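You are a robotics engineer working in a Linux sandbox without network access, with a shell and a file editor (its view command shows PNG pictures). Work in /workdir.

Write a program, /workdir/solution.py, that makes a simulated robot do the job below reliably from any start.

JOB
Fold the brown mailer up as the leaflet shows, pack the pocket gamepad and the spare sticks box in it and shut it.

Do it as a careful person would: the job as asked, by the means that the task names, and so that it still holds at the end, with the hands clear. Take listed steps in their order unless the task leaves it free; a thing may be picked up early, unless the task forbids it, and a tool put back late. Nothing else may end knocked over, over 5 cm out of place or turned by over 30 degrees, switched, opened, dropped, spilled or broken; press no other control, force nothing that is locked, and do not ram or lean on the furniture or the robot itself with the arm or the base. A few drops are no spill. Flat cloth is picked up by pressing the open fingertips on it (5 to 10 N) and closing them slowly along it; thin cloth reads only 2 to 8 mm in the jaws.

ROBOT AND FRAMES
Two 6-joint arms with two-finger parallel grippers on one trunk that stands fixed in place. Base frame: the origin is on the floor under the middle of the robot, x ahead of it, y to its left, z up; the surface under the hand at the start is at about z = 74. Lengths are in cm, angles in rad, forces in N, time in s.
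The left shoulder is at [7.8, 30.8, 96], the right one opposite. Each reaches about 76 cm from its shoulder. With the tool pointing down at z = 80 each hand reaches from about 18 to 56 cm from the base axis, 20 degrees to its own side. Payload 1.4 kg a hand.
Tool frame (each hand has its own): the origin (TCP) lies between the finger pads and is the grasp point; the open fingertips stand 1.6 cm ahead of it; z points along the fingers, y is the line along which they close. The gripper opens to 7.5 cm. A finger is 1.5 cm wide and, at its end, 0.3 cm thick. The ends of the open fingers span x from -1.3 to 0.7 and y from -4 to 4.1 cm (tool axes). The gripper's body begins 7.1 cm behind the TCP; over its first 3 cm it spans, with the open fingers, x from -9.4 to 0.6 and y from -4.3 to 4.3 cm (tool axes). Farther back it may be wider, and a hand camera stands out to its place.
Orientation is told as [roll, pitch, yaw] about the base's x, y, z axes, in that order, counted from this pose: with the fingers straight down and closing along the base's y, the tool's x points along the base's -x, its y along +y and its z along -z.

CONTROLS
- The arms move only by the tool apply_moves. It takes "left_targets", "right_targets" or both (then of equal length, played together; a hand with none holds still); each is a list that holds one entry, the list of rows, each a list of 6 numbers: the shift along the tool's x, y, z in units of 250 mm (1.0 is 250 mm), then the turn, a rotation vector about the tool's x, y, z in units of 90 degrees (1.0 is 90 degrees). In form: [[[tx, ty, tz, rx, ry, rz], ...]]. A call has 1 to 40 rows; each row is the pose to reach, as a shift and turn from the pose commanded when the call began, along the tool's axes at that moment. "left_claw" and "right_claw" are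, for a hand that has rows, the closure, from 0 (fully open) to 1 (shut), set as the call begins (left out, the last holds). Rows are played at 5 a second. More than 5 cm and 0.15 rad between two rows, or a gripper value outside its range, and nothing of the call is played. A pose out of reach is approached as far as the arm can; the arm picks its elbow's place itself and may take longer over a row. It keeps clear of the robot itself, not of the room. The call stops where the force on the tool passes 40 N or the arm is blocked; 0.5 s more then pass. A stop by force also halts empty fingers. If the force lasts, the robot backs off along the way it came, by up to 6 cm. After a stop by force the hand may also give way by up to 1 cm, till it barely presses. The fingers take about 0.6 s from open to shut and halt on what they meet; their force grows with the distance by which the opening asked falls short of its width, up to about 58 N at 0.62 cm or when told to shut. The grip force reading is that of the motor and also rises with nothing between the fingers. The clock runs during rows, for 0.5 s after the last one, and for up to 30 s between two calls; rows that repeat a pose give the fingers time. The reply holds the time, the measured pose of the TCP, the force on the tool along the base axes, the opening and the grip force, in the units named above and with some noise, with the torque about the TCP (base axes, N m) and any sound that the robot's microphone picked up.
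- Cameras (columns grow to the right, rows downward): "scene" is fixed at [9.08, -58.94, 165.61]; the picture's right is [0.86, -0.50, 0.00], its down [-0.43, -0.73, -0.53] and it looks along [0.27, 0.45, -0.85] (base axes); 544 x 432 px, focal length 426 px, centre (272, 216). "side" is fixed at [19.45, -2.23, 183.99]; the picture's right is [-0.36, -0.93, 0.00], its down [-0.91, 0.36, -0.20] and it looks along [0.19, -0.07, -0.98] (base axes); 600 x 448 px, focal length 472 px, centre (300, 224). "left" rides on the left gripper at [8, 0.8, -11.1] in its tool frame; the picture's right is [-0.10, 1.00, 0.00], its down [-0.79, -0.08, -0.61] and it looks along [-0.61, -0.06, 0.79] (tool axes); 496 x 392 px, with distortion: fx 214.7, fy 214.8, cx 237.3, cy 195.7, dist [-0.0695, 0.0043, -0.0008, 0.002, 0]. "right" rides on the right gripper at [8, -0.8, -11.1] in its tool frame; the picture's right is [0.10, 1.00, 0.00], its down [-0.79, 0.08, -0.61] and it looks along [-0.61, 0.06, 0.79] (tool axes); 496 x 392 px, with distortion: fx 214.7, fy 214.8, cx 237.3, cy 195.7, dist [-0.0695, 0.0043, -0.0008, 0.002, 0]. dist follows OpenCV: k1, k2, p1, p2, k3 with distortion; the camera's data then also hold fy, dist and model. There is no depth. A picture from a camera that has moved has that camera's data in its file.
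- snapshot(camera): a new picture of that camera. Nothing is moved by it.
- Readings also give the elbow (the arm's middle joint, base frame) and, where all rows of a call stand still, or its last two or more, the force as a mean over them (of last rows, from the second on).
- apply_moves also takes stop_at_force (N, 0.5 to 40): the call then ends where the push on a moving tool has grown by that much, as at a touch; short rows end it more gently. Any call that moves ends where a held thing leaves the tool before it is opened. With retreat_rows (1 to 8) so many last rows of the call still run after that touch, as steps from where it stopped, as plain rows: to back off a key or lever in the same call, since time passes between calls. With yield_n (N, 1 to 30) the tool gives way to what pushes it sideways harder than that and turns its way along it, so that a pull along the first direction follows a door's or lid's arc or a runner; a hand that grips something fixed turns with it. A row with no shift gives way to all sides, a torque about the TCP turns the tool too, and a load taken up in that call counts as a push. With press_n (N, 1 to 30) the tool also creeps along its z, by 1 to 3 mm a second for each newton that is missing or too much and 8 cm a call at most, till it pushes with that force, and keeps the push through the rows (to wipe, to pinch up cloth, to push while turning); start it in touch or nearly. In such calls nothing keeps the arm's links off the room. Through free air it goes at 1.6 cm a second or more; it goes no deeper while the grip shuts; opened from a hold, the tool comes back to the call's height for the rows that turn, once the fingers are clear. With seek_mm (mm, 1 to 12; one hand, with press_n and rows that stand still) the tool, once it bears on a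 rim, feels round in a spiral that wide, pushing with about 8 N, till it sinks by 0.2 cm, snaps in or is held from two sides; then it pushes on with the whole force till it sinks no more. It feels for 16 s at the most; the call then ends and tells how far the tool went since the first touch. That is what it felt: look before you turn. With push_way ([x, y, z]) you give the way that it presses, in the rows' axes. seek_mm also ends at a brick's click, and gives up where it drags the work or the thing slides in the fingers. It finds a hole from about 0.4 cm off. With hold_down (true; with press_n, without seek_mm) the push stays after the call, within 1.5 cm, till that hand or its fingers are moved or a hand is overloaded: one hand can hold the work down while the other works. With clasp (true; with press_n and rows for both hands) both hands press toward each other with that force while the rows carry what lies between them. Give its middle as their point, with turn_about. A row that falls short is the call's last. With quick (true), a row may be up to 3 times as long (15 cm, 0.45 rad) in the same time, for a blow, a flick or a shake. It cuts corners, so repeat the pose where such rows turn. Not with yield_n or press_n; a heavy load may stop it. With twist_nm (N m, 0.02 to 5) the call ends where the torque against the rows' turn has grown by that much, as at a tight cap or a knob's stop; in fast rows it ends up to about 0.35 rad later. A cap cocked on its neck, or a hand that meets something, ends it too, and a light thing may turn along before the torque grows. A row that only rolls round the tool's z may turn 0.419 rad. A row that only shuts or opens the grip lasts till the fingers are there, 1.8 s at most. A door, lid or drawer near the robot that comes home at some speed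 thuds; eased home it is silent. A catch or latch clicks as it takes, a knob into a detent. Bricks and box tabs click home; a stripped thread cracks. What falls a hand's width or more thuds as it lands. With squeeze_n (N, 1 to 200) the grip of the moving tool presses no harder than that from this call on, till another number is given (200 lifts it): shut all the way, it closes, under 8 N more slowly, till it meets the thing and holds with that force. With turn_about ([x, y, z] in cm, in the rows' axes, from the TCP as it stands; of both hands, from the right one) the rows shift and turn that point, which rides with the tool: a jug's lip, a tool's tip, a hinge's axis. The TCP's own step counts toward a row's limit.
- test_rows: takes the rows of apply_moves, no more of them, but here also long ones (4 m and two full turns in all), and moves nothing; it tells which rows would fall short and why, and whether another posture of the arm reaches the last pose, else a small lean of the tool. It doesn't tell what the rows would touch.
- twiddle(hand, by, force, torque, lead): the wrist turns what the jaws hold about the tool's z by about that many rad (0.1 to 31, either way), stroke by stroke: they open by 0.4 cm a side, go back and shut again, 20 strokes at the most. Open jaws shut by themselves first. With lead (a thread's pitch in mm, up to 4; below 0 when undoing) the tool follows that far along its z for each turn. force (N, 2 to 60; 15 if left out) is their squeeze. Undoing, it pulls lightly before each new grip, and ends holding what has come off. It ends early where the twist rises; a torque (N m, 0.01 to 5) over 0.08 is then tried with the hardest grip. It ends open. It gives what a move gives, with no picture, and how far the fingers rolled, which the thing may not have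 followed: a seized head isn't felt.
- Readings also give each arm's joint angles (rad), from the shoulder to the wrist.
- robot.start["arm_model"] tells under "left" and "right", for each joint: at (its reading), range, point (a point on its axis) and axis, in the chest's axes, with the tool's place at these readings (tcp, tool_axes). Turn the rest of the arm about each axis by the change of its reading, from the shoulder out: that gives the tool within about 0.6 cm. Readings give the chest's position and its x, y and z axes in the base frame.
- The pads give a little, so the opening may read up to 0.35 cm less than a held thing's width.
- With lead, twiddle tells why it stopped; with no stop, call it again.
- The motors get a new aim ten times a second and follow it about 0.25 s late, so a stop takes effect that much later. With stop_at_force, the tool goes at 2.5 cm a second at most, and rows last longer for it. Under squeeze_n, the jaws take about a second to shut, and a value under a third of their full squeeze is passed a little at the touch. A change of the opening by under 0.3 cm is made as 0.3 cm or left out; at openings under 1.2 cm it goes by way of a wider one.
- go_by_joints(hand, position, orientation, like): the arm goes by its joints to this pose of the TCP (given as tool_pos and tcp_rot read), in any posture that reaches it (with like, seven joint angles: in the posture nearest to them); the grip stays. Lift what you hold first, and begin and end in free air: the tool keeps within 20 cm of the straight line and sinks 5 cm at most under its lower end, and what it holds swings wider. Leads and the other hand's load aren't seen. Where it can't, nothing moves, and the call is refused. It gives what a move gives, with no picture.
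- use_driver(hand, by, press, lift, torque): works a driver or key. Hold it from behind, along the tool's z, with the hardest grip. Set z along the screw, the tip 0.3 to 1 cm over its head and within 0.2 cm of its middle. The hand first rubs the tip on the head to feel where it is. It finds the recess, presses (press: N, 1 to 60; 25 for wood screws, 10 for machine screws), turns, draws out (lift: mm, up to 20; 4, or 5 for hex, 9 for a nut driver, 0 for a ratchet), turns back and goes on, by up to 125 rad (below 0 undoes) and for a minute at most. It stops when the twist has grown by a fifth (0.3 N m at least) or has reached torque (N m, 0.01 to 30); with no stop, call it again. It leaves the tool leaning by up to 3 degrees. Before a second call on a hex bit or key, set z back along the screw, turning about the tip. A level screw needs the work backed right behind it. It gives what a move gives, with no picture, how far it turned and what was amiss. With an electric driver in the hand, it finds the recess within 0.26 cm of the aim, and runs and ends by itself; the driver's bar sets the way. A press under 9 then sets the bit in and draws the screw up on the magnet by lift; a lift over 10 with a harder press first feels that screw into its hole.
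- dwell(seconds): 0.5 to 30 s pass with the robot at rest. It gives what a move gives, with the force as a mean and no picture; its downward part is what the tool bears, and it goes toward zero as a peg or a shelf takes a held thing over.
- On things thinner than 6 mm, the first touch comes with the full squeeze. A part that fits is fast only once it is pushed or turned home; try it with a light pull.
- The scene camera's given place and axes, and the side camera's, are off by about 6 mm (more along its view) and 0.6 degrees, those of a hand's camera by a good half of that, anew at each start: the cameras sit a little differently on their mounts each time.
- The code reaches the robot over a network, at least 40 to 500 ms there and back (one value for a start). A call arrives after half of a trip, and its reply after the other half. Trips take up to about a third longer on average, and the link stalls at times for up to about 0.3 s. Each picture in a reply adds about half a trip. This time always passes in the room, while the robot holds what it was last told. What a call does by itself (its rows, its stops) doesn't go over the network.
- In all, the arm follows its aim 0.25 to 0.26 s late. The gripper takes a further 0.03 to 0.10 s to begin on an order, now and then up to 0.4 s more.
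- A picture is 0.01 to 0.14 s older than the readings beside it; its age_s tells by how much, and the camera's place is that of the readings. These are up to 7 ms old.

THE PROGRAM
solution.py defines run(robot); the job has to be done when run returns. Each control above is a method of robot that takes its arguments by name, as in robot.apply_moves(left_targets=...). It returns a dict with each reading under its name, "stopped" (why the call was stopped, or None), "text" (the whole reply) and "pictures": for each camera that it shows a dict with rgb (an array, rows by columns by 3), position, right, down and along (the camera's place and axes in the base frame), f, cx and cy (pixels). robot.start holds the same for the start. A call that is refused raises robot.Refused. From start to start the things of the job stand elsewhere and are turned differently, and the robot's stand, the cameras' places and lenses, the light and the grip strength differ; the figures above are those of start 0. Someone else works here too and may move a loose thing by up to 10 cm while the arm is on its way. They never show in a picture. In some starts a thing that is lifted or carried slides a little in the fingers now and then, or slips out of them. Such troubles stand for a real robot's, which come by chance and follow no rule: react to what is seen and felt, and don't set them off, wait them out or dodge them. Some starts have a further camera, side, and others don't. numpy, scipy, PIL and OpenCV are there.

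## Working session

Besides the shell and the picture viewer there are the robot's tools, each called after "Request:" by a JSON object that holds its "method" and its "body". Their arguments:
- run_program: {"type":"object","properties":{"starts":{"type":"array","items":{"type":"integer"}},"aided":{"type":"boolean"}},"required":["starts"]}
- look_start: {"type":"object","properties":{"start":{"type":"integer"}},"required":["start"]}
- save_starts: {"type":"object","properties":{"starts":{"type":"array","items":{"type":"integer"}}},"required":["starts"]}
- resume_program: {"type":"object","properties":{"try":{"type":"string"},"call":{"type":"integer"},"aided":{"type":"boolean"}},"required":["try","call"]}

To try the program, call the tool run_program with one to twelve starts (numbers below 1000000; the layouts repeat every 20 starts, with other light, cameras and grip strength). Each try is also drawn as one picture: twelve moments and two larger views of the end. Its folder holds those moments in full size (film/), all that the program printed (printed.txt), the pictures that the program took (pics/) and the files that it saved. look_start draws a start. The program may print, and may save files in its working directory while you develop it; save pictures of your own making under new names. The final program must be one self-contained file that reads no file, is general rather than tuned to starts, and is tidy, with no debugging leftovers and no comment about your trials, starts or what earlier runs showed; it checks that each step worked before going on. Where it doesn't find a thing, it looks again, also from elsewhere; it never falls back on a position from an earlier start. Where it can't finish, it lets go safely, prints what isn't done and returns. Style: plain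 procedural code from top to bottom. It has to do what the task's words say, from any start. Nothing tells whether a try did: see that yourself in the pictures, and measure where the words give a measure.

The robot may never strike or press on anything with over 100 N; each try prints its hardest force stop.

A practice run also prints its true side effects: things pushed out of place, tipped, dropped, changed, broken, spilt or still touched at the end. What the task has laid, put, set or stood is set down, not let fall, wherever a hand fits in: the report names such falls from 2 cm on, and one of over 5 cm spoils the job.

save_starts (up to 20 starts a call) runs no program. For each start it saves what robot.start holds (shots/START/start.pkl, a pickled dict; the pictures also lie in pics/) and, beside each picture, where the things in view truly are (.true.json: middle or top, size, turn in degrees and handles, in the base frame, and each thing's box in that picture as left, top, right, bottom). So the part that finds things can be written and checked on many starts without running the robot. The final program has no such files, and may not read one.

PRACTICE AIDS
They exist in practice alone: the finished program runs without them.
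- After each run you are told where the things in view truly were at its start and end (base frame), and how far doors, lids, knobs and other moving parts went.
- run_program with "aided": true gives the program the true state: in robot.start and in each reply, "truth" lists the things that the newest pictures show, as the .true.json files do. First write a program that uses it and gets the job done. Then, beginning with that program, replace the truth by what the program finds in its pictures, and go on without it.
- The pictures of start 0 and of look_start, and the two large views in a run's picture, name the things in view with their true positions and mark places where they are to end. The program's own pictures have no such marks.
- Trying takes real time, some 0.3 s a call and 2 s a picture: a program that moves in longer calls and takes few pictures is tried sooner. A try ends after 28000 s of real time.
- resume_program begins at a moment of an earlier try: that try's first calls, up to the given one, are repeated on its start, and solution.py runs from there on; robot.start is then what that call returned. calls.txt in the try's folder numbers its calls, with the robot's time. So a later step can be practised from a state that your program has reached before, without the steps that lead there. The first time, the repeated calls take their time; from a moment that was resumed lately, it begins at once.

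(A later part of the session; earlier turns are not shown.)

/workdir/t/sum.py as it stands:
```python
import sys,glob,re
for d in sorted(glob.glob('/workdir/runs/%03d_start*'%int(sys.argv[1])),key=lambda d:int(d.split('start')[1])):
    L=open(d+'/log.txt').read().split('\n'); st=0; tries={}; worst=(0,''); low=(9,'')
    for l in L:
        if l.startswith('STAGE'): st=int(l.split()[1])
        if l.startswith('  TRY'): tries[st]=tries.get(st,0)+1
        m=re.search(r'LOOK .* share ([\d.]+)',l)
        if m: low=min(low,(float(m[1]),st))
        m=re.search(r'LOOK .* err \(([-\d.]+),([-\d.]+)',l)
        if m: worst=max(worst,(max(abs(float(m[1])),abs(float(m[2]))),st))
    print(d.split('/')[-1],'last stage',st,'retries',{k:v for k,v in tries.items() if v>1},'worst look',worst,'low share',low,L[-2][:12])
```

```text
truly, parts that move: brown mailer left inner wall turns from 90 (shut) to 0 (open) degrees: 0 at the start, -0.1 to 111.3 on the way, 97.7 at the end; brown mailer left wall top turns from 90 (shut) to 0 (open) degrees: 0 at the start, 0 to 97.9 on the way, 81.6 at the end; brown mailer left front ear turns from 90 (shut) to 0 (open) degrees: -0 at the start, -28.8 to 148.1 on the way, 89.5 at the end; brown mailer right inner wall turns from 90 (shut) to 0 (open) degrees: 0 at the start, 0 to 109.1 on the way, 96.2 at the end; brown mailer left outer wall turns from 90 (shut) to 0 (open) degrees: -0 at the start, -0 to 91.3 on the way, 89.6 at the end; brown mailer right wall top turns from 90 (shut) to 0 (open) degrees: 0 at the start, -0.8 to 99.5 on the way, 83.1 at the end; brown mailer right outer wall turns from 90 (shut) to 0 (open) degrees: -0 at the start, -0 to 90.4 on the way, 89.6 at the end; brown mailer right front ear turns from 90 (shut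) to 0 (open) degrees: -0 at the start, -28.8 to 149.3 on the way, 89.5 at the end
stage 3 bring the mailer within reach took 2
stage 7 lift the front wall took 2
stage 11 fold the left ears in took 2
stage 18 fold the lid's left wing took 2
The mailer is folded, packed and shut.

start 26: the program ran to its end; ended at 800 s after 443 calls; force stops 1, the hardest at 40 N; side effects: none; picture: runs/077_start26/film.png
truly, at the start (base frame, cm): brown mailer middle [35.6, -0.5, 74.1], turned -103.0 degrees; pocket gamepad middle [49.4, 23.7, 74.8], turned -87.0 degrees; brown mailer inside top [36.0, -0.6, 74.3], turned -103.0 degrees; spare sticks box middle [54.7, -34.4, 75.0], turned -104.0 degrees; battery cell middle [51.3, -49.4, 74.9], turned -90.0 degrees; brown mailer left inner wall middle [40.0, 18.9, 74.1], turned to 0.0 degrees (shut 90.0, open 0.0); brown mailer right inner wall middle [31.1, -19.9, 74.1], turned to 0.0 degrees (shut 90.0, open 0.0); battery cell middle [55.3, -49.4, 74.9], turned -90.0 degrees; inner parts tray middle [56.5, -49.4, 74.4], turned -90.0 degrees; brown mailer left wall top middle [39.2, 15.6, 74.1], turned to 0.0 degrees (shut 90.0, open 0.0); brown mailer right wall top middle [31.9, -16.5, 74.1], turned to 0.0 degrees (shut 90.0, open 0.0); speaker middle [58.7, -49.4, 74.9], turned -90.0 degrees; lower shell middle [53.0, -67.0, 75.8], turned -90.0 degrees; brown mailer left front ear middle [29.8, 13.2, 74.1], turned to -0.0 degrees (shut 90.0, open 0.0); brown mailer left outer wall middle [38.5, 12.2, 74.1], turned to -0.0 degrees (shut 90.0, open 0.0); duster middle [65.5, 25.7, 76.1], its own corners [[62.4, 22.1, 74.1], [69.0, 16.8, 74.1], [60.4, 20.6, 74.1], [72.3, 29.4, 74.1]], 18% lying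 open
truly, at the end (base frame, cm): brown mailer middle [38.0, -3.6, 74.1], turned -90.0 degrees; pocket gamepad middle [39.0, -3.0, 75.1], turned -90.0 degrees; brown mailer inside top [38.4, -3.6, 74.3], turned -90.0 degrees; spare sticks box middle [39.2, -4.6, 77.0], turned -91.0 degrees; brown mailer left wall top middle [38.0, 5.9, 80.5], turned to 81.4 degrees (shut 90.0, open 0.0); brown mailer right wall top middle [38.1, -13.1, 80.5], turned to 82.0 degrees (shut 90.0, open 0.0); brown mailer left outer wall middle [38.0, 6.2, 77.3], turned to 89.6 degrees (shut 90.0, open 0.0); brown mailer left front ear middle [34.8, 5.9, 77.2], turned to 89.5 degrees (shut 90.0, open 0.0); brown mailer right outer wall middle [38.1, -13.5, 77.3], turned to 89.6 degrees (shut 90.0, open 0.0); brown mailer left inner wall middle [38.0, 5.5, 77.5], turned to 97.9 degrees (shut 90.0, open 0.0); brown mailer left lid wing middle [38.1, 5.0, 77.9], turned to 91.7 degrees (shut 90.0, open 0.0); brown mailer right front ear middle [34.9, -13.1, 77.2], turned to 89.5 degrees (shut 90.0, open 0.0); brown mailer right inner wall middle [38.1, -12.7, 77.4], turned to 97.3 degrees (shut 90.0, open 0.0); brown mailer right lid wing middle [38.2, -12.2, 77.9], turned to 91.3 degrees (shut 90.0, open 0.0); brown mailer left back ear middle [41.0, 5.9, 77.1], turned to 89.5 degrees (shut 90.0, open 0.0); brown mailer right back ear middle [41.2, -13.1, 77.1], turned to 89.5 degrees (shut 90.0, open 0.0)
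truly, parts that move: brown mailer left inner wall turns from 90 (shut) to 0 (open) degrees: 0 at the start, 0 to 110.5 on the way, 97.9 at the end; brown mailer right inner wall turns from 90 (shut) to 0 (open) degrees: 0 at the start, 0 to 106.1 on the way, 97.3 at the end; brown mailer left wall top turns from 90 (shut) to 0 (open) degrees: 0 at the start, -0.8 to 98.1 on the way, 81.4 at the end; brown mailer right wall top turns from 90 (shut) to 0 (open) degrees: 0 at the start, 0 to 98.6 on the way, 82 at the end; brown mailer left front ear turns from 90 (shut) to 0 (open) degrees: -0 at the start, -32.2 to 147.6 on the way, 89.5 at the end; brown mailer left outer wall turns from 90 (shut) to 0 (open) degrees: -0 at the start, -0 to 90.5 on the way, 89.6 at the end; brown mailer right outer wall turns from 90 (shut) to 0 (open) degrees: -0 at the start, -0 to 90.4 on the way, 89.6 at the end; brown mailer right front ear turns from 90 (shut) to 0 (open) degrees: -0 at the start, -32.2 to 147.8 on the way, 89.5 at the end
stage 3 bring the mailer within reach took 2
lift the front wall: stopped in row 2 (right hand): the force on the tool passed its limit at 40 N (the readings are from after the stop); the commanded pose is now the measured one; trying again
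stage 7 lift the front wall took 3
The mailer is folded, packed and shut.

start 28: the program ran to its end; ended at 749 s after 442 calls; force stops 0; side effects: none; picture: runs/077_start28/film.png
truly, at the start (base frame, cm): brown mailer middle [30.5, -8.3, 74.1], turned -78.0 degrees; pocket gamepad middle [45.3, 20.2, 74.8], turned 141.0 degrees; brown mailer inside top [30.9, -8.3, 74.3], turned -78.0 degrees; spare sticks box middle [45.1, -37.2, 75.0], turned -70.0 degrees; battery cell middle [46.3, -54.4, 74.9], turned -90.0 degrees; brown mailer right inner wall middle [34.8, -27.8, 74.1], turned to 0.0 degrees (shut 90.0, open 0.0); brown mailer left inner wall middle [26.2, 11.1, 74.1], turned to 0.0 degrees (shut 90.0, open 0.0); battery cell middle [50.3, -54.4, 74.9], turned -90.0 degrees; brown mailer right wall top middle [34.0, -24.4, 74.1], turned to 0.0 degrees (shut 90.0, open 0.0); brown mailer right front ear middle [24.6, -21.9, 74.1], turned to -0.0 degrees (shut 90.0, open 0.0); inner parts tray middle [51.5, -54.4, 74.4], turned -90.0 degrees; brown mailer left wall top middle [27.0, 7.8, 74.1], turned to 0.0 degrees (shut 90.0, open 0.0); speaker middle [53.7, -54.4, 74.9], turned -90.0 degrees; brown mailer right outer wall middle [33.3, -21.0, 74.1], turned to -0.0 degrees (shut 90.0, open 0.0); lower shell middle [48.0, -72.0, 75.8], turned -90.0 degrees; duster middle [60.5, 20.7, 76.1], its own corners [[57.4, 17.1, 74.1], [64.0, 11.8, 74.1], [55.4, 15.6, 74.1], [67.3, 24.4, 74.1]], 18% lying open
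truly, at the end (base frame, cm): brown mailer middle [40.2, -5.4, 74.1], turned -91.0 degrees; pocket gamepad middle [41.5, -4.8, 75.1], turned 88.0 degrees; brown mailer inside top [40.6, -5.4, 74.3], turned -91.0 degrees; spare sticks box middle [41.3, -6.4, 77.0], turned -92.0 degrees; brown mailer right wall top middle [40.0, -14.9, 80.5], turned to 81.7 degrees (shut 90.0, open 0.0); brown mailer left wall top middle [40.5, 4.2, 80.5], turned to 80.6 degrees (shut 90.0, open 0.0); brown mailer right outer wall middle [40.0, -15.2, 77.3], turned to 89.6 degrees (shut 90.0, open 0.0); brown mailer right front ear middle [36.8, -14.8, 77.2], turned to 89.5 degrees (shut 90.0, open 0.0); brown mailer right inner wall middle [40.0, -14.5, 77.5], turned to 97.6 degrees (shut 90.0, open 0.0); brown mailer right lid wing middle [40.1, -14.0, 77.9], turned to 91.3 degrees (shut 90.0, open 0.0); brown mailer left outer wall middle [40.5, 4.5, 77.3], turned to 89.6 degrees (shut 90.0, open 0.0); brown mailer right back ear middle [43.1, -14.9, 77.1], turned to 89.5 degrees (shut 90.0, open 0.0); brown mailer left front ear middle [37.3, 4.2, 77.2], turned to 89.5 degrees (shut 90.0, open 0.0); brown mailer left inner wall middle [40.5, 3.8, 77.5], turned to 98.7 degrees (shut 90.0, open 0.0); brown mailer left lid wing middle [40.5, 3.3, 77.9], turned to 90.7 degrees (shut 90.0, open 0.0); brown mailer left back ear middle [43.6, 4.1, 77.1], turned to 89.5 degrees (shut 90.0, open 0.0)
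truly, parts that move: brown mailer right inner wall turns from 90 (shut) to 0 (open) degrees: 0 at the start, -0.1 to 104.6 on the way, 97.6 at the end; brown mailer left inner wall turns from 90 (shut) to 0 (open) degrees: 0 at the start, -0.1 to 108.1 on the way, 98.7 at the end; brown mailer right wall top turns from 90 (shut) to 0 (open) degrees: 0 at the start, 0 to 99.1 on the way, 81.7 at the end; brown mailer right front ear turns from 90 (shut) to 0 (open) degrees: -0 at the start, -27.7 to 148 on the way, 89.5 at the end; brown mailer left wall top turns from 90 (shut) to 0 (open) degrees: 0 at the start, -0.8 to 93.1 on the way, 80.6 at the end; brown mailer right outer wall turns from 90 (shut) to 0 (open) degrees: -0 at the start, -0 to 90.4 on the way, 89.6 at the end; brown mailer left outer wall turns from 90 (shut) to 0 (open) degrees: -0 at the start, -0.1 to 90.5 on the way, 89.6 at the end; brown mailer left back ear turns from 90 (shut) to 0 (open) degrees: 0 at the start, -6.7 to 153.3 on the way, 89.5 at the end
stage 6 bring the mailer within reach took 2
stage 7 lift the front wall took 2
The mailer is folded, packed and shut.

start 30: the program ran to its end; ended at 904 s after 481 calls; force stops 1, the hardest at 40 N; side effects: none; picture: runs/077_start30/film.png
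truly, at the start (base frame, cm): brown mailer middle [34.0, 16.7, 74.1], turned -83.0 degrees; pocket gamepad middle [45.4, 39.8, 74.8], turned -54.0 degrees; brown mailer inside top [34.4, 16.8, 74.3], turned -83.0 degrees; spare sticks box middle [47.5, -12.3, 75.0], turned -97.0 degrees; brown mailer left inner wall middle [31.7, 36.5, 74.1], turned to 0.0 degrees (shut 90.0, open 0.0); brown mailer left wall top middle [32.1, 33.1, 74.1], turned to 0.0 degrees (shut 90.0, open 0.0); brown mailer left outer wall middle [32.5, 29.6, 74.1], turned to -0.0 degrees (shut 90.0, open 0.0); brown mailer left back ear middle [41.2, 29.6, 74.1], turned to 0.0 degrees (shut 90.0, open 0.0); brown mailer left front ear middle [24.0, 27.6, 74.1], turned to -0.0 degrees (shut 90.0, open 0.0); battery cell middle [46.3, -34.4, 74.9], turned -90.0 degrees; brown mailer left lid wing middle [50.1, 29.7, 74.1], turned to 0.0 degrees (shut 90.0, open 0.0); battery cell middle [50.3, -34.4, 74.9], turned -90.0 degrees; brown mailer back wall middle [42.8, 17.8, 74.1], turned to -0.0 degrees (shut 90.0, open 0.0); inner parts tray middle [51.5, -34.4, 74.4], turned -90.0 degrees; brown mailer front wall middle [25.3, 15.7, 74.1], turned to 0.0 degrees (shut 90.0, open 0.0); lower shell middle [48.0, -52.0, 75.8], turned -90.0 degrees
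truly, at the end (base frame, cm): brown mailer middle [39.1, 5.6, 74.1], turned -90.0 degrees; pocket gamepad middle [40.2, 6.1, 75.1], turned -93.0 degrees; brown mailer inside top [39.5, 5.6, 74.3], turned -90.0 degrees; spare sticks box middle [40.5, 4.6, 77.0], turned -90.0 degrees; brown mailer right wall top middle [39.1, -4.0, 80.5], turned to 82.2 degrees (shut 90.0, open 0.0); brown mailer left wall top middle [39.2, 15.1, 80.5], turned to 80.6 degrees (shut 90.0, open 0.0); brown mailer right outer wall middle [39.1, -4.3, 77.3], turned to 89.6 degrees (shut 90.0, open 0.0); brown mailer right front ear middle [35.9, -3.9, 77.2], turned to 89.5 degrees (shut 90.0, open 0.0); brown mailer left outer wall middle [39.2, 15.4, 77.3], turned to 89.6 degrees (shut 90.0, open 0.0); brown mailer right inner wall middle [39.1, -3.6, 77.4], turned to 97.1 degrees (shut 90.0, open 0.0); brown mailer right lid wing middle [39.2, -3.1, 77.9], turned to 91.0 degrees (shut 90.0, open 0.0); brown mailer left inner wall middle [39.2, 14.7, 77.5], turned to 98.6 degrees (shut 90.0, open 0.0); brown mailer left front ear middle [36.0, 15.1, 77.2], turned to 89.5 degrees (shut 90.0, open 0.0); brown mailer left lid wing middle [39.3, 14.2, 77.9], turned to 92.0 degrees (shut 90.0, open 0.0); brown mailer right back ear middle [42.2, -4.0, 77.1], turned to 89.5 degrees (shut 90.0, open 0.0); brown mailer left back ear middle [42.2, 15.1, 77.1], turned to 89.5 degrees (shut 90.0, open 0.0)
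truly, parts that move: brown mailer left inner wall turns from 90 (shut) to 0 (open) degrees: 0 at the start, 0 to 111.5 on the way, 98.6 at the end; brown mailer left wall top turns from 90 (shut) to 0 (open) degrees: 0 at the start, 0 to 95.8 on the way, 80.6 at the end; brown mailer left outer wall turns from 90 (shut) to 0 (open) degrees: -0 at the start, -0 to 91.5 on the way, 89.6 at the end; brown mailer left back ear turns from 90 (shut) to 0 (open) degrees: 0 at the start, -0.8 to 149.6 on the way, 89.5 at the end; brown mailer left front ear turns from 90 (shut) to 0 (open) degrees: -0 at the start, -28.4 to 147.5 on the way, 89.5 at the end; brown mailer left lid wing turns from 90 (shut) to 0 (open) degrees: 0 at the start, -1 to 167.4 on the way, 92 at the end; brown mailer back wall turns from 90 (shut) to 0 (open) degrees: -0 at the start, -0 to 94 on the way, 91.1 at the end; brown mailer front wall turns from 90 (shut) to 0 (open) degrees: 0 at the start, 0 to 147.4 on the way, 89.2 at the end
stage 3 bring the mailer within reach took 2
stage 6 bring the mailer within reach took 2
lift the front wall: stopped in row 20 (left hand): the force on the tool passed its limit at 40 N (the readings are from after the stop); the commanded pose is now the measured one; trying again
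stage 7 lift the front wall took 2
stage 16 re-placed
The mailer is folded, packed and shut.

start 31: the program ran to its end; ended at 819 s after 487 calls; force stops 1, the hardest at 40 N; side effects: none; picture: runs/077_start31/film.png
truly, at the start (base frame, cm): brown mailer middle [29.2, -4.8, 74.1], turned -117.0 degrees; pocket gamepad middle [46.8, 22.1, 74.8], turned 4.0 degrees; brown mailer inside top [29.5, -5.0, 74.3], turned -117.0 degrees; spare sticks box middle [45.8, -38.5, 75.0], turned -86.0 degrees; battery cell middle [46.3, -54.4, 74.9], turned -90.0 degrees; battery cell middle [50.3, -54.4, 74.9], turned -90.0 degrees; inner parts tray middle [51.5, -54.4, 74.4], turned -90.0 degrees; lower shell middle [48.0, -72.0, 75.8], turned -90.0 degrees; speaker middle [53.7, -54.4, 74.9], turned -90.0 degrees; rumble motor middle [57.1, -57.0, 75.4], turned -90.0 degrees; rumble motor middle [57.1, -51.8, 75.4], turned -90.0 degrees; brown mailer left inner wall middle [38.2, 12.9, 74.1], turned to 0.0 degrees (shut 90.0, open 0.0); brown mailer left front ear middle [26.9, 9.8, 74.1], turned to -0.0 degrees (shut 90.0, open 0.0); direction pad middle [46.7, -86.9, 75.4], turned -90.0 degrees; brown mailer left wall top middle [36.7, 9.8, 74.1], turned to 0.0 degrees (shut 90.0, open 0.0); brown mailer right inner wall middle [20.1, -22.6, 74.1], turned to 0.0 degrees (shut 90.0, open 0.0)
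truly, at the end (base frame, cm): brown mailer middle [40.0, -4.3, 74.1], turned -87.0 degrees; pocket gamepad middle [41.4, -4.3, 75.1], turned -88.0 degrees; brown mailer inside top [40.4, -4.3, 74.3], turned -87.0 degrees; spare sticks box middle [41.3, -5.7, 77.0], turned -89.0 degrees; brown mailer left wall top middle [39.6, 5.2, 80.5], turned to 81.9 degrees (shut 90.0, open 0.0); brown mailer right wall top middle [40.4, -13.9, 80.5], turned to 81.5 degrees (shut 90.0, open 0.0); brown mailer left outer wall middle [39.6, 5.5, 77.3], turned to 89.6 degrees (shut 90.0, open 0.0); brown mailer left front ear middle [36.4, 5.0, 77.2], turned to 89.5 degrees (shut 90.0, open 0.0); brown mailer left inner wall middle [39.6, 4.8, 77.4], turned to 97.4 degrees (shut 90.0, open 0.0); brown mailer left lid wing middle [39.7, 4.3, 77.9], turned to 91.3 degrees (shut 90.0, open 0.0); brown mailer left back ear middle [42.7, 5.3, 77.1], turned to 89.5 degrees (shut 90.0, open 0.0); brown mailer right outer wall middle [40.4, -14.2, 77.3], turned to 89.6 degrees (shut 90.0, open 0.0); brown mailer right front ear middle [37.3, -14.0, 77.2], turned to 89.5 degrees (shut 90.0, open 0.0); brown mailer right inner wall middle [40.4, -13.5, 77.5], turned to 97.7 degrees (shut 90.0, open 0.0); brown mailer right lid wing middle [40.5, -13.0, 77.9], turned to 91.7 degrees (shut 90.0, open 0.0); brown mailer right back ear middle [43.5, -13.7, 77.1], turned to 89.5 degrees (shut 90.0, open 0.0)
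truly, parts that move: brown mailer left inner wall turns from 90 (shut) to 0 (open) degrees: 0 at the start, 0 to 110.8 on the way, 97.4 at the end; brown mailer left front ear turns from 90 (shut) to 0 (open) degrees: -0 at the start, -30.3 to 150.3 on the way, 89.5 at the end; brown mailer left wall top turns from 90 (shut) to 0 (open) degrees: 0 at the start, -0.9 to 98.9 on the way, 81.9 at the end; brown mailer right inner wall turns from 90 (shut) to 0 (open) degrees: 0 at the start, -0.1 to 106 on the way, 97.7 at the end; brown mailer left outer wall turns from 90 (shut) to 0 (open) degrees: -0 at the start, -0.1 to 90.5 on the way, 89.6 at the end; brown mailer left back ear turns from 90 (shut) to 0 (open) degrees: 0 at the start, -6.1 to 151.8 on the way, 89.5 at the end; brown mailer front wall turns from 90 (shut) to 0 (open) degrees: 0 at the start, 0 to 147.8 on the way, 89.3 at the end; brown mailer back wall turns from 90 (shut) to 0 (open) degrees: -0 at the start, -0 to 94.4 on the way, 91.1 at the end
stage 3 bring the mailer within reach took 2
stage 7 lift the front wall took 2
latch the right side wall: stopped in row 2 (right hand): the force on the tool passed its limit at 40 N (the readings are from after the stop); the commanded pose is now the measured one; trying again
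stage 13 latch the right side wall took 2
The mailer is folded, packed and shut.

start 32: the program ran to its end; ended at 755 s after 451 calls; force stops 1, the hardest at 40 N; side effects: none; picture: runs/077_start32/film.png
truly, at the start (base frame, cm): brown mailer middle [32.8, -0.5, 74.1], turned -87.0 degrees; pocket gamepad middle [43.8, 21.8, 74.8], turned -158.0 degrees; brown mailer inside top [33.2, -0.5, 74.3], turned -87.0 degrees; spare sticks box middle [45.4, -32.0, 75.0], turned -119.0 degrees; brown mailer right front ear middle [24.6, -12.9, 74.1], turned to -0.0 degrees (shut 90.0, open 0.0); brown mailer right outer wall middle [33.3, -13.5, 74.1], turned to -0.0 degrees (shut 90.0, open 0.0); brown mailer front wall middle [24.0, -0.9, 74.1], turned to 0.0 degrees (shut 90.0, open 0.0); brown mailer right wall top middle [33.5, -17.0, 74.1], turned to 0.0 degrees (shut 90.0, open 0.0); brown mailer right inner wall middle [33.6, -20.4, 74.1], turned to 0.0 degrees (shut 90.0, open 0.0); brown mailer right back ear middle [41.9, -12.1, 74.1], turned to 0.0 degrees (shut 90.0, open 0.0); brown mailer back wall middle [41.6, -0.1, 74.1], turned to -0.0 degrees (shut 90.0, open 0.0); brown mailer left front ear middle [23.6, 11.1, 74.1], turned to -0.0 degrees (shut 90.0, open 0.0); brown mailer left outer wall middle [32.2, 12.5, 74.1], turned to -0.0 degrees (shut 90.0, open 0.0); brown mailer left inner wall middle [31.9, 19.4, 74.1], turned to 0.0 degrees (shut 90.0, open 0.0); brown mailer right lid wing middle [50.7, -10.8, 74.1], turned to 0.0 degrees (shut 90.0, open 0.0); brown mailer left back ear middle [40.9, 11.8, 74.1], turned to 0.0 degrees (shut 90.0, open 0.0)
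truly, at the end (base frame, cm): brown mailer middle [38.2, -3.8, 74.1], turned -89.0 degrees; pocket gamepad middle [39.5, -3.2, 75.1], turned 92.0 degrees; spare sticks box middle [39.5, -4.2, 77.0], turned -88.0 degrees; brown mailer left wall top middle [38.0, 5.8, 80.5], turned to 81.8 degrees (shut 90.0, open 0.0); brown mailer right wall top middle [38.4, -13.3, 80.5], turned to 81.6 degrees (shut 90.0, open 0.0); brown mailer left outer wall middle [38.0, 6.1, 77.3], turned to 89.6 degrees (shut 90.0, open 0.0); brown mailer left front ear middle [34.8, 5.7, 77.2], turned to 89.5 degrees (shut 90.0, open 0.0); brown mailer left inner wall middle [38.0, 5.4, 77.4], turned to 97.5 degrees (shut 90.0, open 0.0); brown mailer left lid wing middle [38.1, 4.9, 77.9], turned to 91.5 degrees (shut 90.0, open 0.0); brown mailer right outer wall middle [38.5, -13.6, 77.3], turned to 89.6 degrees (shut 90.0, open 0.0); brown mailer left back ear middle [41.1, 5.8, 77.1], turned to 89.5 degrees (shut 90.0, open 0.0); brown mailer right inner wall middle [38.4, -12.9, 77.5], turned to 97.7 degrees (shut 90.0, open 0.0); brown mailer right front ear middle [35.3, -13.3, 77.2], turned to 89.5 degrees (shut 90.0, open 0.0); brown mailer right lid wing middle [38.5, -12.4, 77.9], turned to 92.1 degrees (shut 90.0, open 0.0); brown mailer lid middle [38.3, -3.8, 80.2], turned to 91.2 degrees (shut 90.0, open 0.0); brown mailer tuck flap middle [32.8, -3.9, 77.2], turned to 88.4 degrees (shut 90.0, open 0.0)
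truly, parts that move: brown mailer right front ear turns from 90 (shut) to 0 (open) degrees: -0 at the start, -27.9 to 149 on the way, 89.5 at the end; brown mailer right outer wall turns from 90 (shut) to 0 (open) degrees: -0 at the start, -0 to 90.4 on the way, 89.6 at the end; brown mailer front wall turns from 90 (shut) to 0 (open) degrees: 0 at the start, 0 to 147.2 on the way, 89.2 at the end; brown mailer right wall top turns from 90 (shut) to 0 (open) degrees: 0 at the start, 0 to 99.4 on the way, 81.6 at the end; brown mailer right inner wall turns from 90 (shut) to 0 (open) degrees: 0 at the start, 0 to 106.9 on the way, 97.7 at the end; brown mailer right back ear turns from 90 (shut) to 0 (open) degrees: 0 at the start, -6 to 151.5 on the way, 89.5 at the end; brown mailer back wall turns from 90 (shut) to 0 (open) degrees: -0 at the start, -0 to 94.6 on the way, 91.2 at the end; brown mailer left front ear turns from 90 (shut) to 0 (open) degrees: -0 at the start, -27.9 to 149.8 on the way, 89.5 at the end
stage 3 bring the mailer within reach took 2
stage 6 bring the mailer within reach took 2
lift the front wall: stopped in row 21 (right hand): the force on the tool passed its limit at 40 N (the readings are from after the stop); the commanded pose is now the measured one; trying again
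stage 7 lift the front wall took 2
The mailer is folded, packed and shut.

start 33: the program ran to its end; ended at 810 s after 437 calls; force stops 0; side effects: none; picture: runs/077_start33/film.png
truly, at the start (base frame, cm): brown mailer middle [40.9, 4.9, 74.1], turned -94.0 degrees; pocket gamepad middle [54.0, 25.6, 74.8], turned 118.0 degrees; brown mailer inside top [41.3, 4.9, 74.3], turned -94.0 degrees; spare sticks box middle [54.8, -21.9, 75.0], turned -82.0 degrees; battery cell middle [56.3, -44.4, 74.9], turned -90.0 degrees; brown mailer left inner wall middle [42.4, 24.7, 74.1], turned to 0.0 degrees (shut 90.0, open 0.0); brown mailer left wall top middle [42.2, 21.3, 74.1], turned to 0.0 degrees (shut 90.0, open 0.0); battery cell middle [60.3, -44.4, 74.9], turned -90.0 degrees; brown mailer right inner wall middle [39.4, -15.0, 74.1], turned to 0.0 degrees (shut 90.0, open 0.0); brown mailer left front ear middle [33.2, 17.5, 74.1], turned to -0.0 degrees (shut 90.0, open 0.0); inner parts tray middle [61.5, -44.4, 74.4], turned -90.0 degrees; lower shell middle [58.0, -62.0, 75.8], turned -90.0 degrees; brown mailer left outer wall middle [41.9, 17.8, 74.1], turned to -0.0 degrees (shut 90.0, open 0.0); speaker middle [63.7, -44.4, 74.9], turned -90.0 degrees; brown mailer right wall top middle [39.6, -11.6, 74.1], turned to 0.0 degrees (shut 90.0, open 0.0)
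truly, at the end (base frame, cm): brown mailer middle [39.3, -1.0, 74.1], turned -90.0 degrees; pocket gamepad middle [40.1, -0.6, 75.1], turned 91.0 degrees; brown mailer inside top [39.7, -1.0, 74.3], turned -90.0 degrees; spare sticks box middle [40.1, -2.1, 77.0], turned -91.0 degrees; brown mailer left wall top middle [39.3, 8.6, 80.5], turned to 81.4 degrees (shut 90.0, open 0.0); brown mailer right wall top middle [39.2, -10.5, 80.5], turned to 81.7 degrees (shut 90.0, open 0.0); brown mailer left outer wall middle [39.3, 8.9, 77.3], turned to 89.6 degrees (shut 90.0, open 0.0); brown mailer left front ear middle [36.1, 8.6, 77.2], turned to 89.5 degrees (shut 90.0, open 0.0); brown mailer left inner wall middle [39.3, 8.2, 77.5], turned to 97.9 degrees (shut 90.0, open 0.0); brown mailer right outer wall middle [39.2, -10.8, 77.3], turned to 89.6 degrees (shut 90.0, open 0.0); brown mailer left lid wing middle [39.4, 7.6, 77.9], turned to 93.1 degrees (shut 90.0, open 0.0); brown mailer right front ear middle [36.0, -10.5, 77.2], turned to 89.5 degrees (shut 90.0, open 0.0); brown mailer right inner wall middle [39.2, -10.1, 77.5], turned to 97.6 degrees (shut 90.0, open 0.0); brown mailer right lid wing middle [39.3, -9.6, 77.9], turned to 92.5 degrees (shut 90.0, open 0.0); brown mailer left back ear middle [42.4, 8.5, 77.1], turned to 89.5 degrees (shut 90.0, open 0.0); brown mailer right back ear middle [42.3, -10.5, 77.1], turned to 89.5 degrees (shut 90.0, open 0.0)
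truly, parts that move: brown mailer left inner wall turns from 90 (shut) to 0 (open) degrees: 0 at the start, -0.1 to 110.8 on the way, 97.9 at the end; brown mailer left wall top turns from 90 (shut) to 0 (open) degrees: 0 at the start, -0.9 to 96.8 on the way, 81.4 at the end; brown mailer right inner wall turns from 90 (shut) to 0 (open) degrees: 0 at the start, -0.1 to 106.7 on the way, 97.6 at the end; brown mailer left front ear turns from 90 (shut) to 0 (open) degrees: -0 at the start, -30.3 to 146 on the way, 89.5 at the end; brown mailer left outer wall turns from 90 (shut) to 0 (open) degrees: -0 at the start, -0 to 90.5 on the way, 89.6 at the end; brown mailer right wall top turns from 90 (shut) to 0 (open) degrees: 0 at the start, 0 to 98.5 on the way, 81.7 at the end; brown mailer right front ear turns from 90 (shut) to 0 (open) degrees: -0 at the start, -30.3 to 147.5 on the way, 89.5 at the end; brown mailer right outer wall turns from 90 (shut) to 0 (open) degrees: -0 at the start, -0.1 to 90.4 on the way, 89.6 at the end
stage 3 bring the mailer within reach took 2
stage 6 bring the mailer within reach took 2
stage 7 lift the front wall took 2
The mailer is folded, packed and shut.

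start 34: the program ran to its end; ended at 784 s after 433 calls; force stops 0; side effects: none; picture: runs/077_start34/film.png
truly, at the start (base frame, cm): brown mailer middle [32.4, 6.5, 74.1], turned -100.0 degrees; pocket gamepad middle [48.9, 26.4, 74.8], turned -73.0 degrees; brown mailer inside top [32.8, 6.5, 74.3], turned -100.0 degrees; spare sticks box middle [49.4, -21.7, 75.0], turned -83.0 degrees; battery cell middle [46.3, -44.4, 74.9], turned -90.0 degrees; battery cell middle [50.3, -44.4, 74.9], turned -90.0 degrees; inner parts tray middle [51.5, -44.4, 74.4], turned -90.0 degrees; speaker middle [53.7, -44.4, 74.9], turned -90.0 degrees; lower shell middle [48.1, -62.0, 75.8], turned -90.0 degrees; rumble motor middle [57.1, -41.8, 75.4], turned -90.0 degrees; rumble motor middle [57.1, -47.0, 75.4], turned -90.0 degrees; brown mailer right inner wall middle [29.1, -13.1, 74.1], turned to 0.0 degrees (shut 90.0, open 0.0); brown mailer left inner wall middle [35.7, 26.2, 74.1], turned to 0.0 degrees (shut 90.0, open 0.0); brown mailer left wall top middle [35.1, 22.8, 74.1], turned to 0.0 degrees (shut 90.0, open 0.0); brown mailer left front ear middle [25.8, 19.8, 74.1], turned to -0.0 degrees (shut 90.0, open 0.0); brown mailer right wall top middle [29.7, -9.7, 74.1], turned to 0.0 degrees (shut 90.0, open 0.0)
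truly, at the end (base frame, cm): brown mailer middle [40.7, -0.7, 74.1], turned -91.0 degrees; pocket gamepad middle [42.0, -0.5, 75.1], turned -94.0 degrees; brown mailer inside top [41.1, -0.7, 74.3], turned -91.0 degrees; spare sticks box middle [41.8, -1.8, 77.0], turned -95.0 degrees; brown mailer right wall top middle [40.6, -10.2, 80.5], turned to 81.6 degrees (shut 90.0, open 0.0); brown mailer left wall top middle [40.8, 8.8, 80.5], turned to 81.4 degrees (shut 90.0, open 0.0); brown mailer right outer wall middle [40.6, -10.6, 77.3], turned to 89.6 degrees (shut 90.0, open 0.0); brown mailer right front ear middle [37.4, -10.2, 77.2], turned to 89.5 degrees (shut 90.0, open 0.0); brown mailer right inner wall middle [40.6, -9.9, 77.5], turned to 97.6 degrees (shut 90.0, open 0.0); brown mailer right lid wing middle [40.7, -9.3, 77.9], turned to 93.1 degrees (shut 90.0, open 0.0); brown mailer left outer wall middle [40.8, 9.1, 77.3], turned to 89.6 degrees (shut 90.0, open 0.0); brown mailer right back ear middle [43.7, -10.3, 77.1], turned to 89.5 degrees (shut 90.0, open 0.0); brown mailer left front ear middle [37.6, 8.8, 77.2], turned to 89.5 degrees (shut 90.0, open 0.0); brown mailer left inner wall middle [40.8, 8.4, 77.5], turned to 97.9 degrees (shut 90.0, open 0.0); brown mailer left lid wing middle [40.9, 7.9, 77.9], turned to 91.7 degrees (shut 90.0, open 0.0); brown mailer left back ear middle [43.9, 8.7, 77.1], turned to 89.5 degrees (shut 90.0, open 0.0)
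truly, parts that move: brown mailer right inner wall turns from 90 (shut) to 0 (open) degrees: 0 at the start, -0.1 to 109.9 on the way, 97.6 at the end; brown mailer left inner wall turns from 90 (shut) to 0 (open) degrees: 0 at the start, 0 to 111.5 on the way, 97.9 at the end; brown mailer left wall top turns from 90 (shut) to 0 (open) degrees: 0 at the start, -0.9 to 97.1 on the way, 81.4 at the end; brown mailer left front ear turns from 90 (shut) to 0 (open) degrees: -0 at the start, -28.4 to 145.6 on the way, 89.5 at the end; brown mailer right wall top turns from 90 (shut) to 0 (open) degrees: 0 at the start, 0 to 99 on the way, 81.6 at the end; brown mailer right outer wall turns from 90 (shut) to 0 (open) degrees: -0 at the start, -0 to 90.4 on the way, 89.6 at the end; brown mailer right back ear turns from 90 (shut) to 0 (open) degrees: 0 at the start, -1.8 to 160.4 on the way, 89.5 at the end; brown mailer right front ear turns from 90 (shut) to 0 (open) degrees: -0 at the start, -28.4 to 146.2 on the way, 89.5 at the end
stage 7 lift the front wall took 2
The mailer is folded, packed and shut.

start 38: the program ran to its end; ended at 785 s after 452 calls; force stops 0; side effects: none; picture: runs/077_start38/film.png
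truly, at the start (base frame, cm): brown mailer middle [28.4, 1.3, 74.1], turned -125.0 degrees; pocket gamepad middle [43.6, 31.4, 74.8], turned -162.0 degrees; brown mailer inside top [28.8, 1.1, 74.3], turned -125.0 degrees; spare sticks box middle [47.0, -27.1, 75.0], turned -96.0 degrees; brown mailer left front ear middle [28.3, 16.1, 74.1], turned to -0.0 degrees (shut 90.0, open 0.0); brown mailer left outer wall middle [35.9, 12.0, 74.1], turned to -0.0 degrees (shut 90.0, open 0.0); brown mailer left wall top middle [37.9, 14.8, 74.1], turned to 0.0 degrees (shut 90.0, open 0.0); brown mailer left inner wall middle [39.9, 17.6, 74.1], turned to 0.0 degrees (shut 90.0, open 0.0); brown mailer front wall middle [21.3, 6.4, 74.1], turned to 0.0 degrees (shut 90.0, open 0.0); battery cell middle [46.3, -44.4, 74.9], turned -90.0 degrees; brown mailer left back ear middle [42.4, 6.1, 74.1], turned to 0.0 degrees (shut 90.0, open 0.0); battery cell middle [50.3, -44.4, 74.9], turned -90.0 degrees; brown mailer back wall middle [35.6, -3.7, 74.1], turned to -0.0 degrees (shut 90.0, open 0.0); inner parts tray middle [51.5, -44.4, 74.4], turned -90.0 degrees; lower shell middle [48.0, -62.0, 75.8], turned -90.0 degrees; speaker middle [53.7, -44.4, 74.9], turned -90.0 degrees
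truly, at the end (base frame, cm): brown mailer middle [38.9, 0.3, 74.1], turned -88.0 degrees; pocket gamepad middle [40.2, 0.7, 75.1], turned 91.0 degrees; brown mailer inside top [39.3, 0.3, 74.3], turned -88.0 degrees; spare sticks box middle [40.1, -1.0, 77.0], turned -89.0 degrees; brown mailer left wall top middle [38.6, 9.8, 80.5], turned to 80.3 degrees (shut 90.0, open 0.0); brown mailer right wall top middle [39.3, -9.3, 80.5], turned to 81.9 degrees (shut 90.0, open 0.0); brown mailer left outer wall middle [38.6, 10.1, 77.3], turned to 89.6 degrees (shut 90.0, open 0.0); brown mailer left inner wall middle [38.6, 9.4, 77.5], turned to 99.0 degrees (shut 90.0, open 0.0); brown mailer left front ear middle [35.4, 9.7, 77.2], turned to 89.5 degrees (shut 90.0, open 0.0); brown mailer left lid wing middle [38.7, 8.9, 77.9], turned to 91.2 degrees (shut 90.0, open 0.0); brown mailer right outer wall middle [39.3, -9.6, 77.3], turned to 89.6 degrees (shut 90.0, open 0.0); brown mailer left back ear middle [41.7, 9.9, 77.1], turned to 89.5 degrees (shut 90.0, open 0.0); brown mailer right inner wall middle [39.2, -8.9, 77.4], turned to 97.4 degrees (shut 90.0, open 0.0); brown mailer right lid wing middle [39.3, -8.4, 77.9], turned to 90.2 degrees (shut 90.0, open 0.0); brown mailer right back ear middle [42.3, -9.1, 77.1], turned to 89.5 degrees (shut 90.0, open 0.0); brown mailer lid middle [39.0, 0.3, 80.2], turned to 91.3 degrees (shut 90.0, open 0.0)
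truly, parts that move: brown mailer left front ear turns from 90 (shut) to 0 (open) degrees: -0 at the start, -28.6 to 144.1 on the way, 89.5 at the end; brown mailer left outer wall turns from 90 (shut) to 0 (open) degrees: -0 at the start, -0.1 to 90.5 on the way, 89.6 at the end; brown mailer left wall top turns from 90 (shut) to 0 (open) degrees: 0 at the start, -0.8 to 93.9 on the way, 80.3 at the end; brown mailer left inner wall turns from 90 (shut) to 0 (open) degrees: 0 at the start, 0 to 110.9 on the way, 99 at the end; brown mailer front wall turns from 90 (shut) to 0 (open) degrees: 0 at the start, 0 to 147.4 on the way, 89.3 at the end; brown mailer left back ear turns from 90 (shut) to 0 (open) degrees: 0 at the start, -6.1 to 153.7 on the way, 89.5 at the end; brown mailer back wall turns from 90 (shut) to 0 (open) degrees: -0 at the start, -0 to 94.8 on the way, 91.1 at the end; brown mailer left lid wing turns from 90 (shut) to 0 (open) degrees: 0 at the start, -1 to 166.3 on the way, 91.2 at the end
stage 3 bring the mailer within reach took 2
stage 6 bring the mailer within reach took 2
stage 7 lift the front wall took 2
The mailer is folded, packed and shut.

start 39: the program ran to its end; ended at 876 s after 448 calls; force stops 0; side effects: none; picture: runs/077_start39/film.png
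truly, at the start (base frame, cm): brown mailer middle [33.3, 7.1, 74.1], turned -84.0 degrees; pocket gamepad middle [50.5, 32.4, 74.8], turned -11.0 degrees; brown mailer inside top [33.7, 7.1, 74.3], turned -84.0 degrees; spare sticks box middle [50.9, -17.7, 75.0], turned -86.0 degrees; battery cell middle [51.3, -39.4, 74.9], turned -90.0 degrees; lower shell middle [53.0, -57.0, 75.8], turned -90.0 degrees; battery cell middle [55.3, -39.4, 74.9], turned -90.0 degrees; inner parts tray middle [56.5, -39.4, 74.4], turned -90.0 degrees; speaker middle [58.7, -39.4, 74.9], turned -90.0 degrees; rumble motor middle [62.1, -42.0, 75.4], turned -90.0 degrees; rumble motor middle [62.1, -36.8, 75.4], turned -90.0 degrees; direction pad middle [51.7, -71.9, 75.4], turned -90.0 degrees; brown mailer left inner wall middle [31.3, 26.9, 74.1], turned to 0.0 degrees (shut 90.0, open 0.0); brown mailer left wall top middle [31.6, 23.5, 74.1], turned to 0.0 degrees (shut 90.0, open 0.0); menu key strip middle [57.7, -74.6, 75.4], turned -90.0 degrees; brown mailer right inner wall middle [35.3, -12.7, 74.1], turned to 0.0 degrees (shut 90.0, open 0.0)
truly, at the end (base frame, cm): brown mailer middle [39.7, 2.3, 74.1], turned -89.0 degrees; pocket gamepad middle [40.8, 3.1, 75.1], turned -92.0 degrees; brown mailer inside top [40.1, 2.3, 74.3], turned -89.0 degrees; spare sticks box middle [40.8, 1.6, 77.0], turned -92.0 degrees; brown mailer right wall top middle [39.7, -7.2, 80.5], turned to 82.5 degrees (shut 90.0, open 0.0); brown mailer left wall top middle [39.6, 11.8, 80.5], turned to 81.6 degrees (shut 90.0, open 0.0); brown mailer right outer wall middle [39.7, -7.6, 77.3], turned to 89.6 degrees (shut 90.0, open 0.0); brown mailer right front ear middle [36.6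, -7.3, 77.2], turned to 89.5 degrees (shut 90.0, open 0.0); brown mailer right inner wall middle [39.7, -6.9, 77.4], turned to 96.8 degrees (shut 90.0, open 0.0); brown mailer left outer wall middle [39.6, 12.1, 77.3], turned to 89.6 degrees (shut 90.0, open 0.0); brown mailer right lid wing middle [39.8, -6.3, 77.9], turned to 92.1 degrees (shut 90.0, open 0.0); brown mailer left front ear middle [36.4, 11.8, 77.2], turned to 89.5 degrees (shut 90.0, open 0.0); brown mailer left inner wall middle [39.6, 11.4, 77.5], turned to 97.6 degrees (shut 90.0, open 0.0); brown mailer left lid wing middle [39.7, 10.9, 77.9], turned to 92.1 degrees (shut 90.0, open 0.0); brown mailer right back ear middle [42.8, -7.2, 77.1], turned to 89.5 degrees (shut 90.0, open 0.0); brown mailer left back ear middle [42.7, 11.8, 77.1], turned to 89.5 degrees (shut 90.0, open 0.0)
truly, parts that move: brown mailer left inner wall turns from 90 (shut) to 0 (open) degrees: 0 at the start, 0 to 108.4 on the way, 97.6 at the end; brown mailer left wall top turns from 90 (shut) to 0 (open) degrees: 0 at the start, 0 to 98.6 on the way, 81.6 at the end; brown mailer right inner wall turns from 90 (shut) to 0 (open) degrees: 0 at the start, 0 to 107.6 on the way, 96.8 at the end; brown mailer right wall top turns from 90 (shut) to 0 (open) degrees: 0 at the start, -0.8 to 98.6 on the way, 82.5 at the end; brown mailer right outer wall turns from 90 (shut) to 0 (open) degrees: -0 at the start, -0 to 90.4 on the way, 89.6 at the end; brown mailer right front ear turns from 90 (shut) to 0 (open) degrees: -0 at the start, -27.9 to 149 on the way, 89.5 at the end; brown mailer right back ear turns from 90 (shut) to 0 (open) degrees: 0 at the start, -5.9 to 154.9 on the way, 89.5 at the end; brown mailer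 front wall turns from 90 (shut) to 0 (open) degrees: 0 at the start, 0 to 147.1 on the way, 89.2 at the end
stage 3 bring the mailer within reach took 2
stage 7 lift the front wall took 2
The mailer is folded, packed and shut.
```

```bash
cd /workdir; python3 t/sum.py 77; for s in 21 23 24 26 28 30 31 32 33 34 38 39; do echo -n "$s: "; grep LOOK runs/077_start$s/log.txt | tail -1 | cut -c1-150; done; ls runs/077_start21 | grep -v snap | head -40
```

```text
077_start21 last stage 20 retries {3: 2, 4: 2, 6: 2, 7: 2} worst look (0.55, 18) low share (0.91, 20) END 893.0
077_start23 last stage 20 retries {3: 2, 6: 2, 7: 2} worst look (0.34, 13) low share (0.93, 20) END 854.3
077_start24 last stage 20 retries {3: 2, 7: 2, 11: 2, 18: 2} worst look (0.49, 19) low share (0.92, 20) END 849.0
077_start26 last stage 20 retries {3: 2, 7: 3} worst look (0.58, 17) low share (0.92, 20) END 799.6
077_start28 last stage 20 retries {6: 2, 7: 2} worst look (0.34, 19) low share (0.91, 17) END 748.8
077_start30 last stage 20 retries {3: 2, 6: 2, 7: 2} worst look (0.47, 12) low share (0.9, 20) END 903.2
077_start31 last stage 20 retries {3: 2, 7: 2, 13: 2} worst look (0.37, 17) low share (0.92, 17) END 818.8
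077_start32 last stage 20 retries {3: 2, 6: 2, 7: 2} worst look (0.4, 17) low share (0.91, 17) END 754.5
077_start33 last stage 20 retries {3: 2, 6: 2, 7: 2} worst look (0.4, 13) low share (0.93, 20) END 808.8
077_start34 last stage 20 retries {7: 2} worst look (0.5, 18) low share (0.92, 20) END 783.3
077_start38 last stage 20 retries {3: 2, 6: 2, 7: 2} worst look (0.33, 17) low share (0.9, 17) END 784.5
077_start39 last stage 20 retries {3: 2, 7: 2} worst look (0.48, 12) low share (0.9, 20) END 874.5
21:   LOOK [79, 80] share 0.91 box (38.8,-4.4,0.5) err (0.04,-0.04,0.45) lid=91/91 tuck=90/88
23:   LOOK [69, 70] share 0.93 box (38.1,-2.4,2.8) err (0.16,-0.02,-0.18) lid=91/90 tuck=90/90
24:   LOOK [72, 73] share 0.92 box (40.2,4.2,1.9) err (0.28,-0.04,-0.11) lid=91/91 tuck=90/88
26:   LOOK [69, 70] share 0.92 box (38.2,-3.8,0.4) err (0.17,-0.18,0.36) lid=91/91 tuck=90/88
28:   LOOK [70, 71] share 0.93 box (40.4,-5.3,-1.2) err (0.17,0.14,-0.23) lid=91/91 tuck=90/88
30:   LOOK [75, 76] share 0.90 box (39.3,5.6,0.1) err (0.17,-0.04,0.09) lid=91/91 tuck=90/88
31:   LOOK [73, 74] share 0.92 box (40.2,-4.5,2.4) err (0.19,-0.22,-0.57) lid=91/91 tuck=90/88
32:   LOOK [70, 71] share 0.92 box (38.5,-3.8,1.0) err (0.28,-0.00,0.01) lid=91/91 tuck=90/88
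33:   LOOK [68, 69] share 0.93 box (39.5,-0.9,0.0) err (0.19,0.10,0.03) lid=91/91 tuck=90/88
34:   LOOK [67, 68] share 0.92 box (40.8,-0.7,-0.4) err (0.11,-0.04,0.58) lid=91/91 tuck=90/88
38:   LOOK [70, 71] share 0.93 box (39.2,0.1,2.2) err (0.31,-0.15,0.25) lid=91/91 tuck=90/88
39:   LOOK [73, 74] share 0.90 box (39.9,2.1,0.5) err (0.16,-0.20,-0.55) lid=91/91 tuck=90/88
calls.txt
film
film.png
log.txt
pics
printed.txt
solution.py
state_1.pkl
state_10.pkl
state_11.pkl
state_12.pkl
state_13.pkl
state_14.pkl
state_15.pkl
state_16.pkl
state_17.pkl
state_18.pkl
state_19.pkl
state_2.pkl
state_20.pkl
state_3.pkl
state_4.pkl
state_5.pkl
state_6.pkl
state_7.pkl
state_8.pkl
state_9.pkl
```

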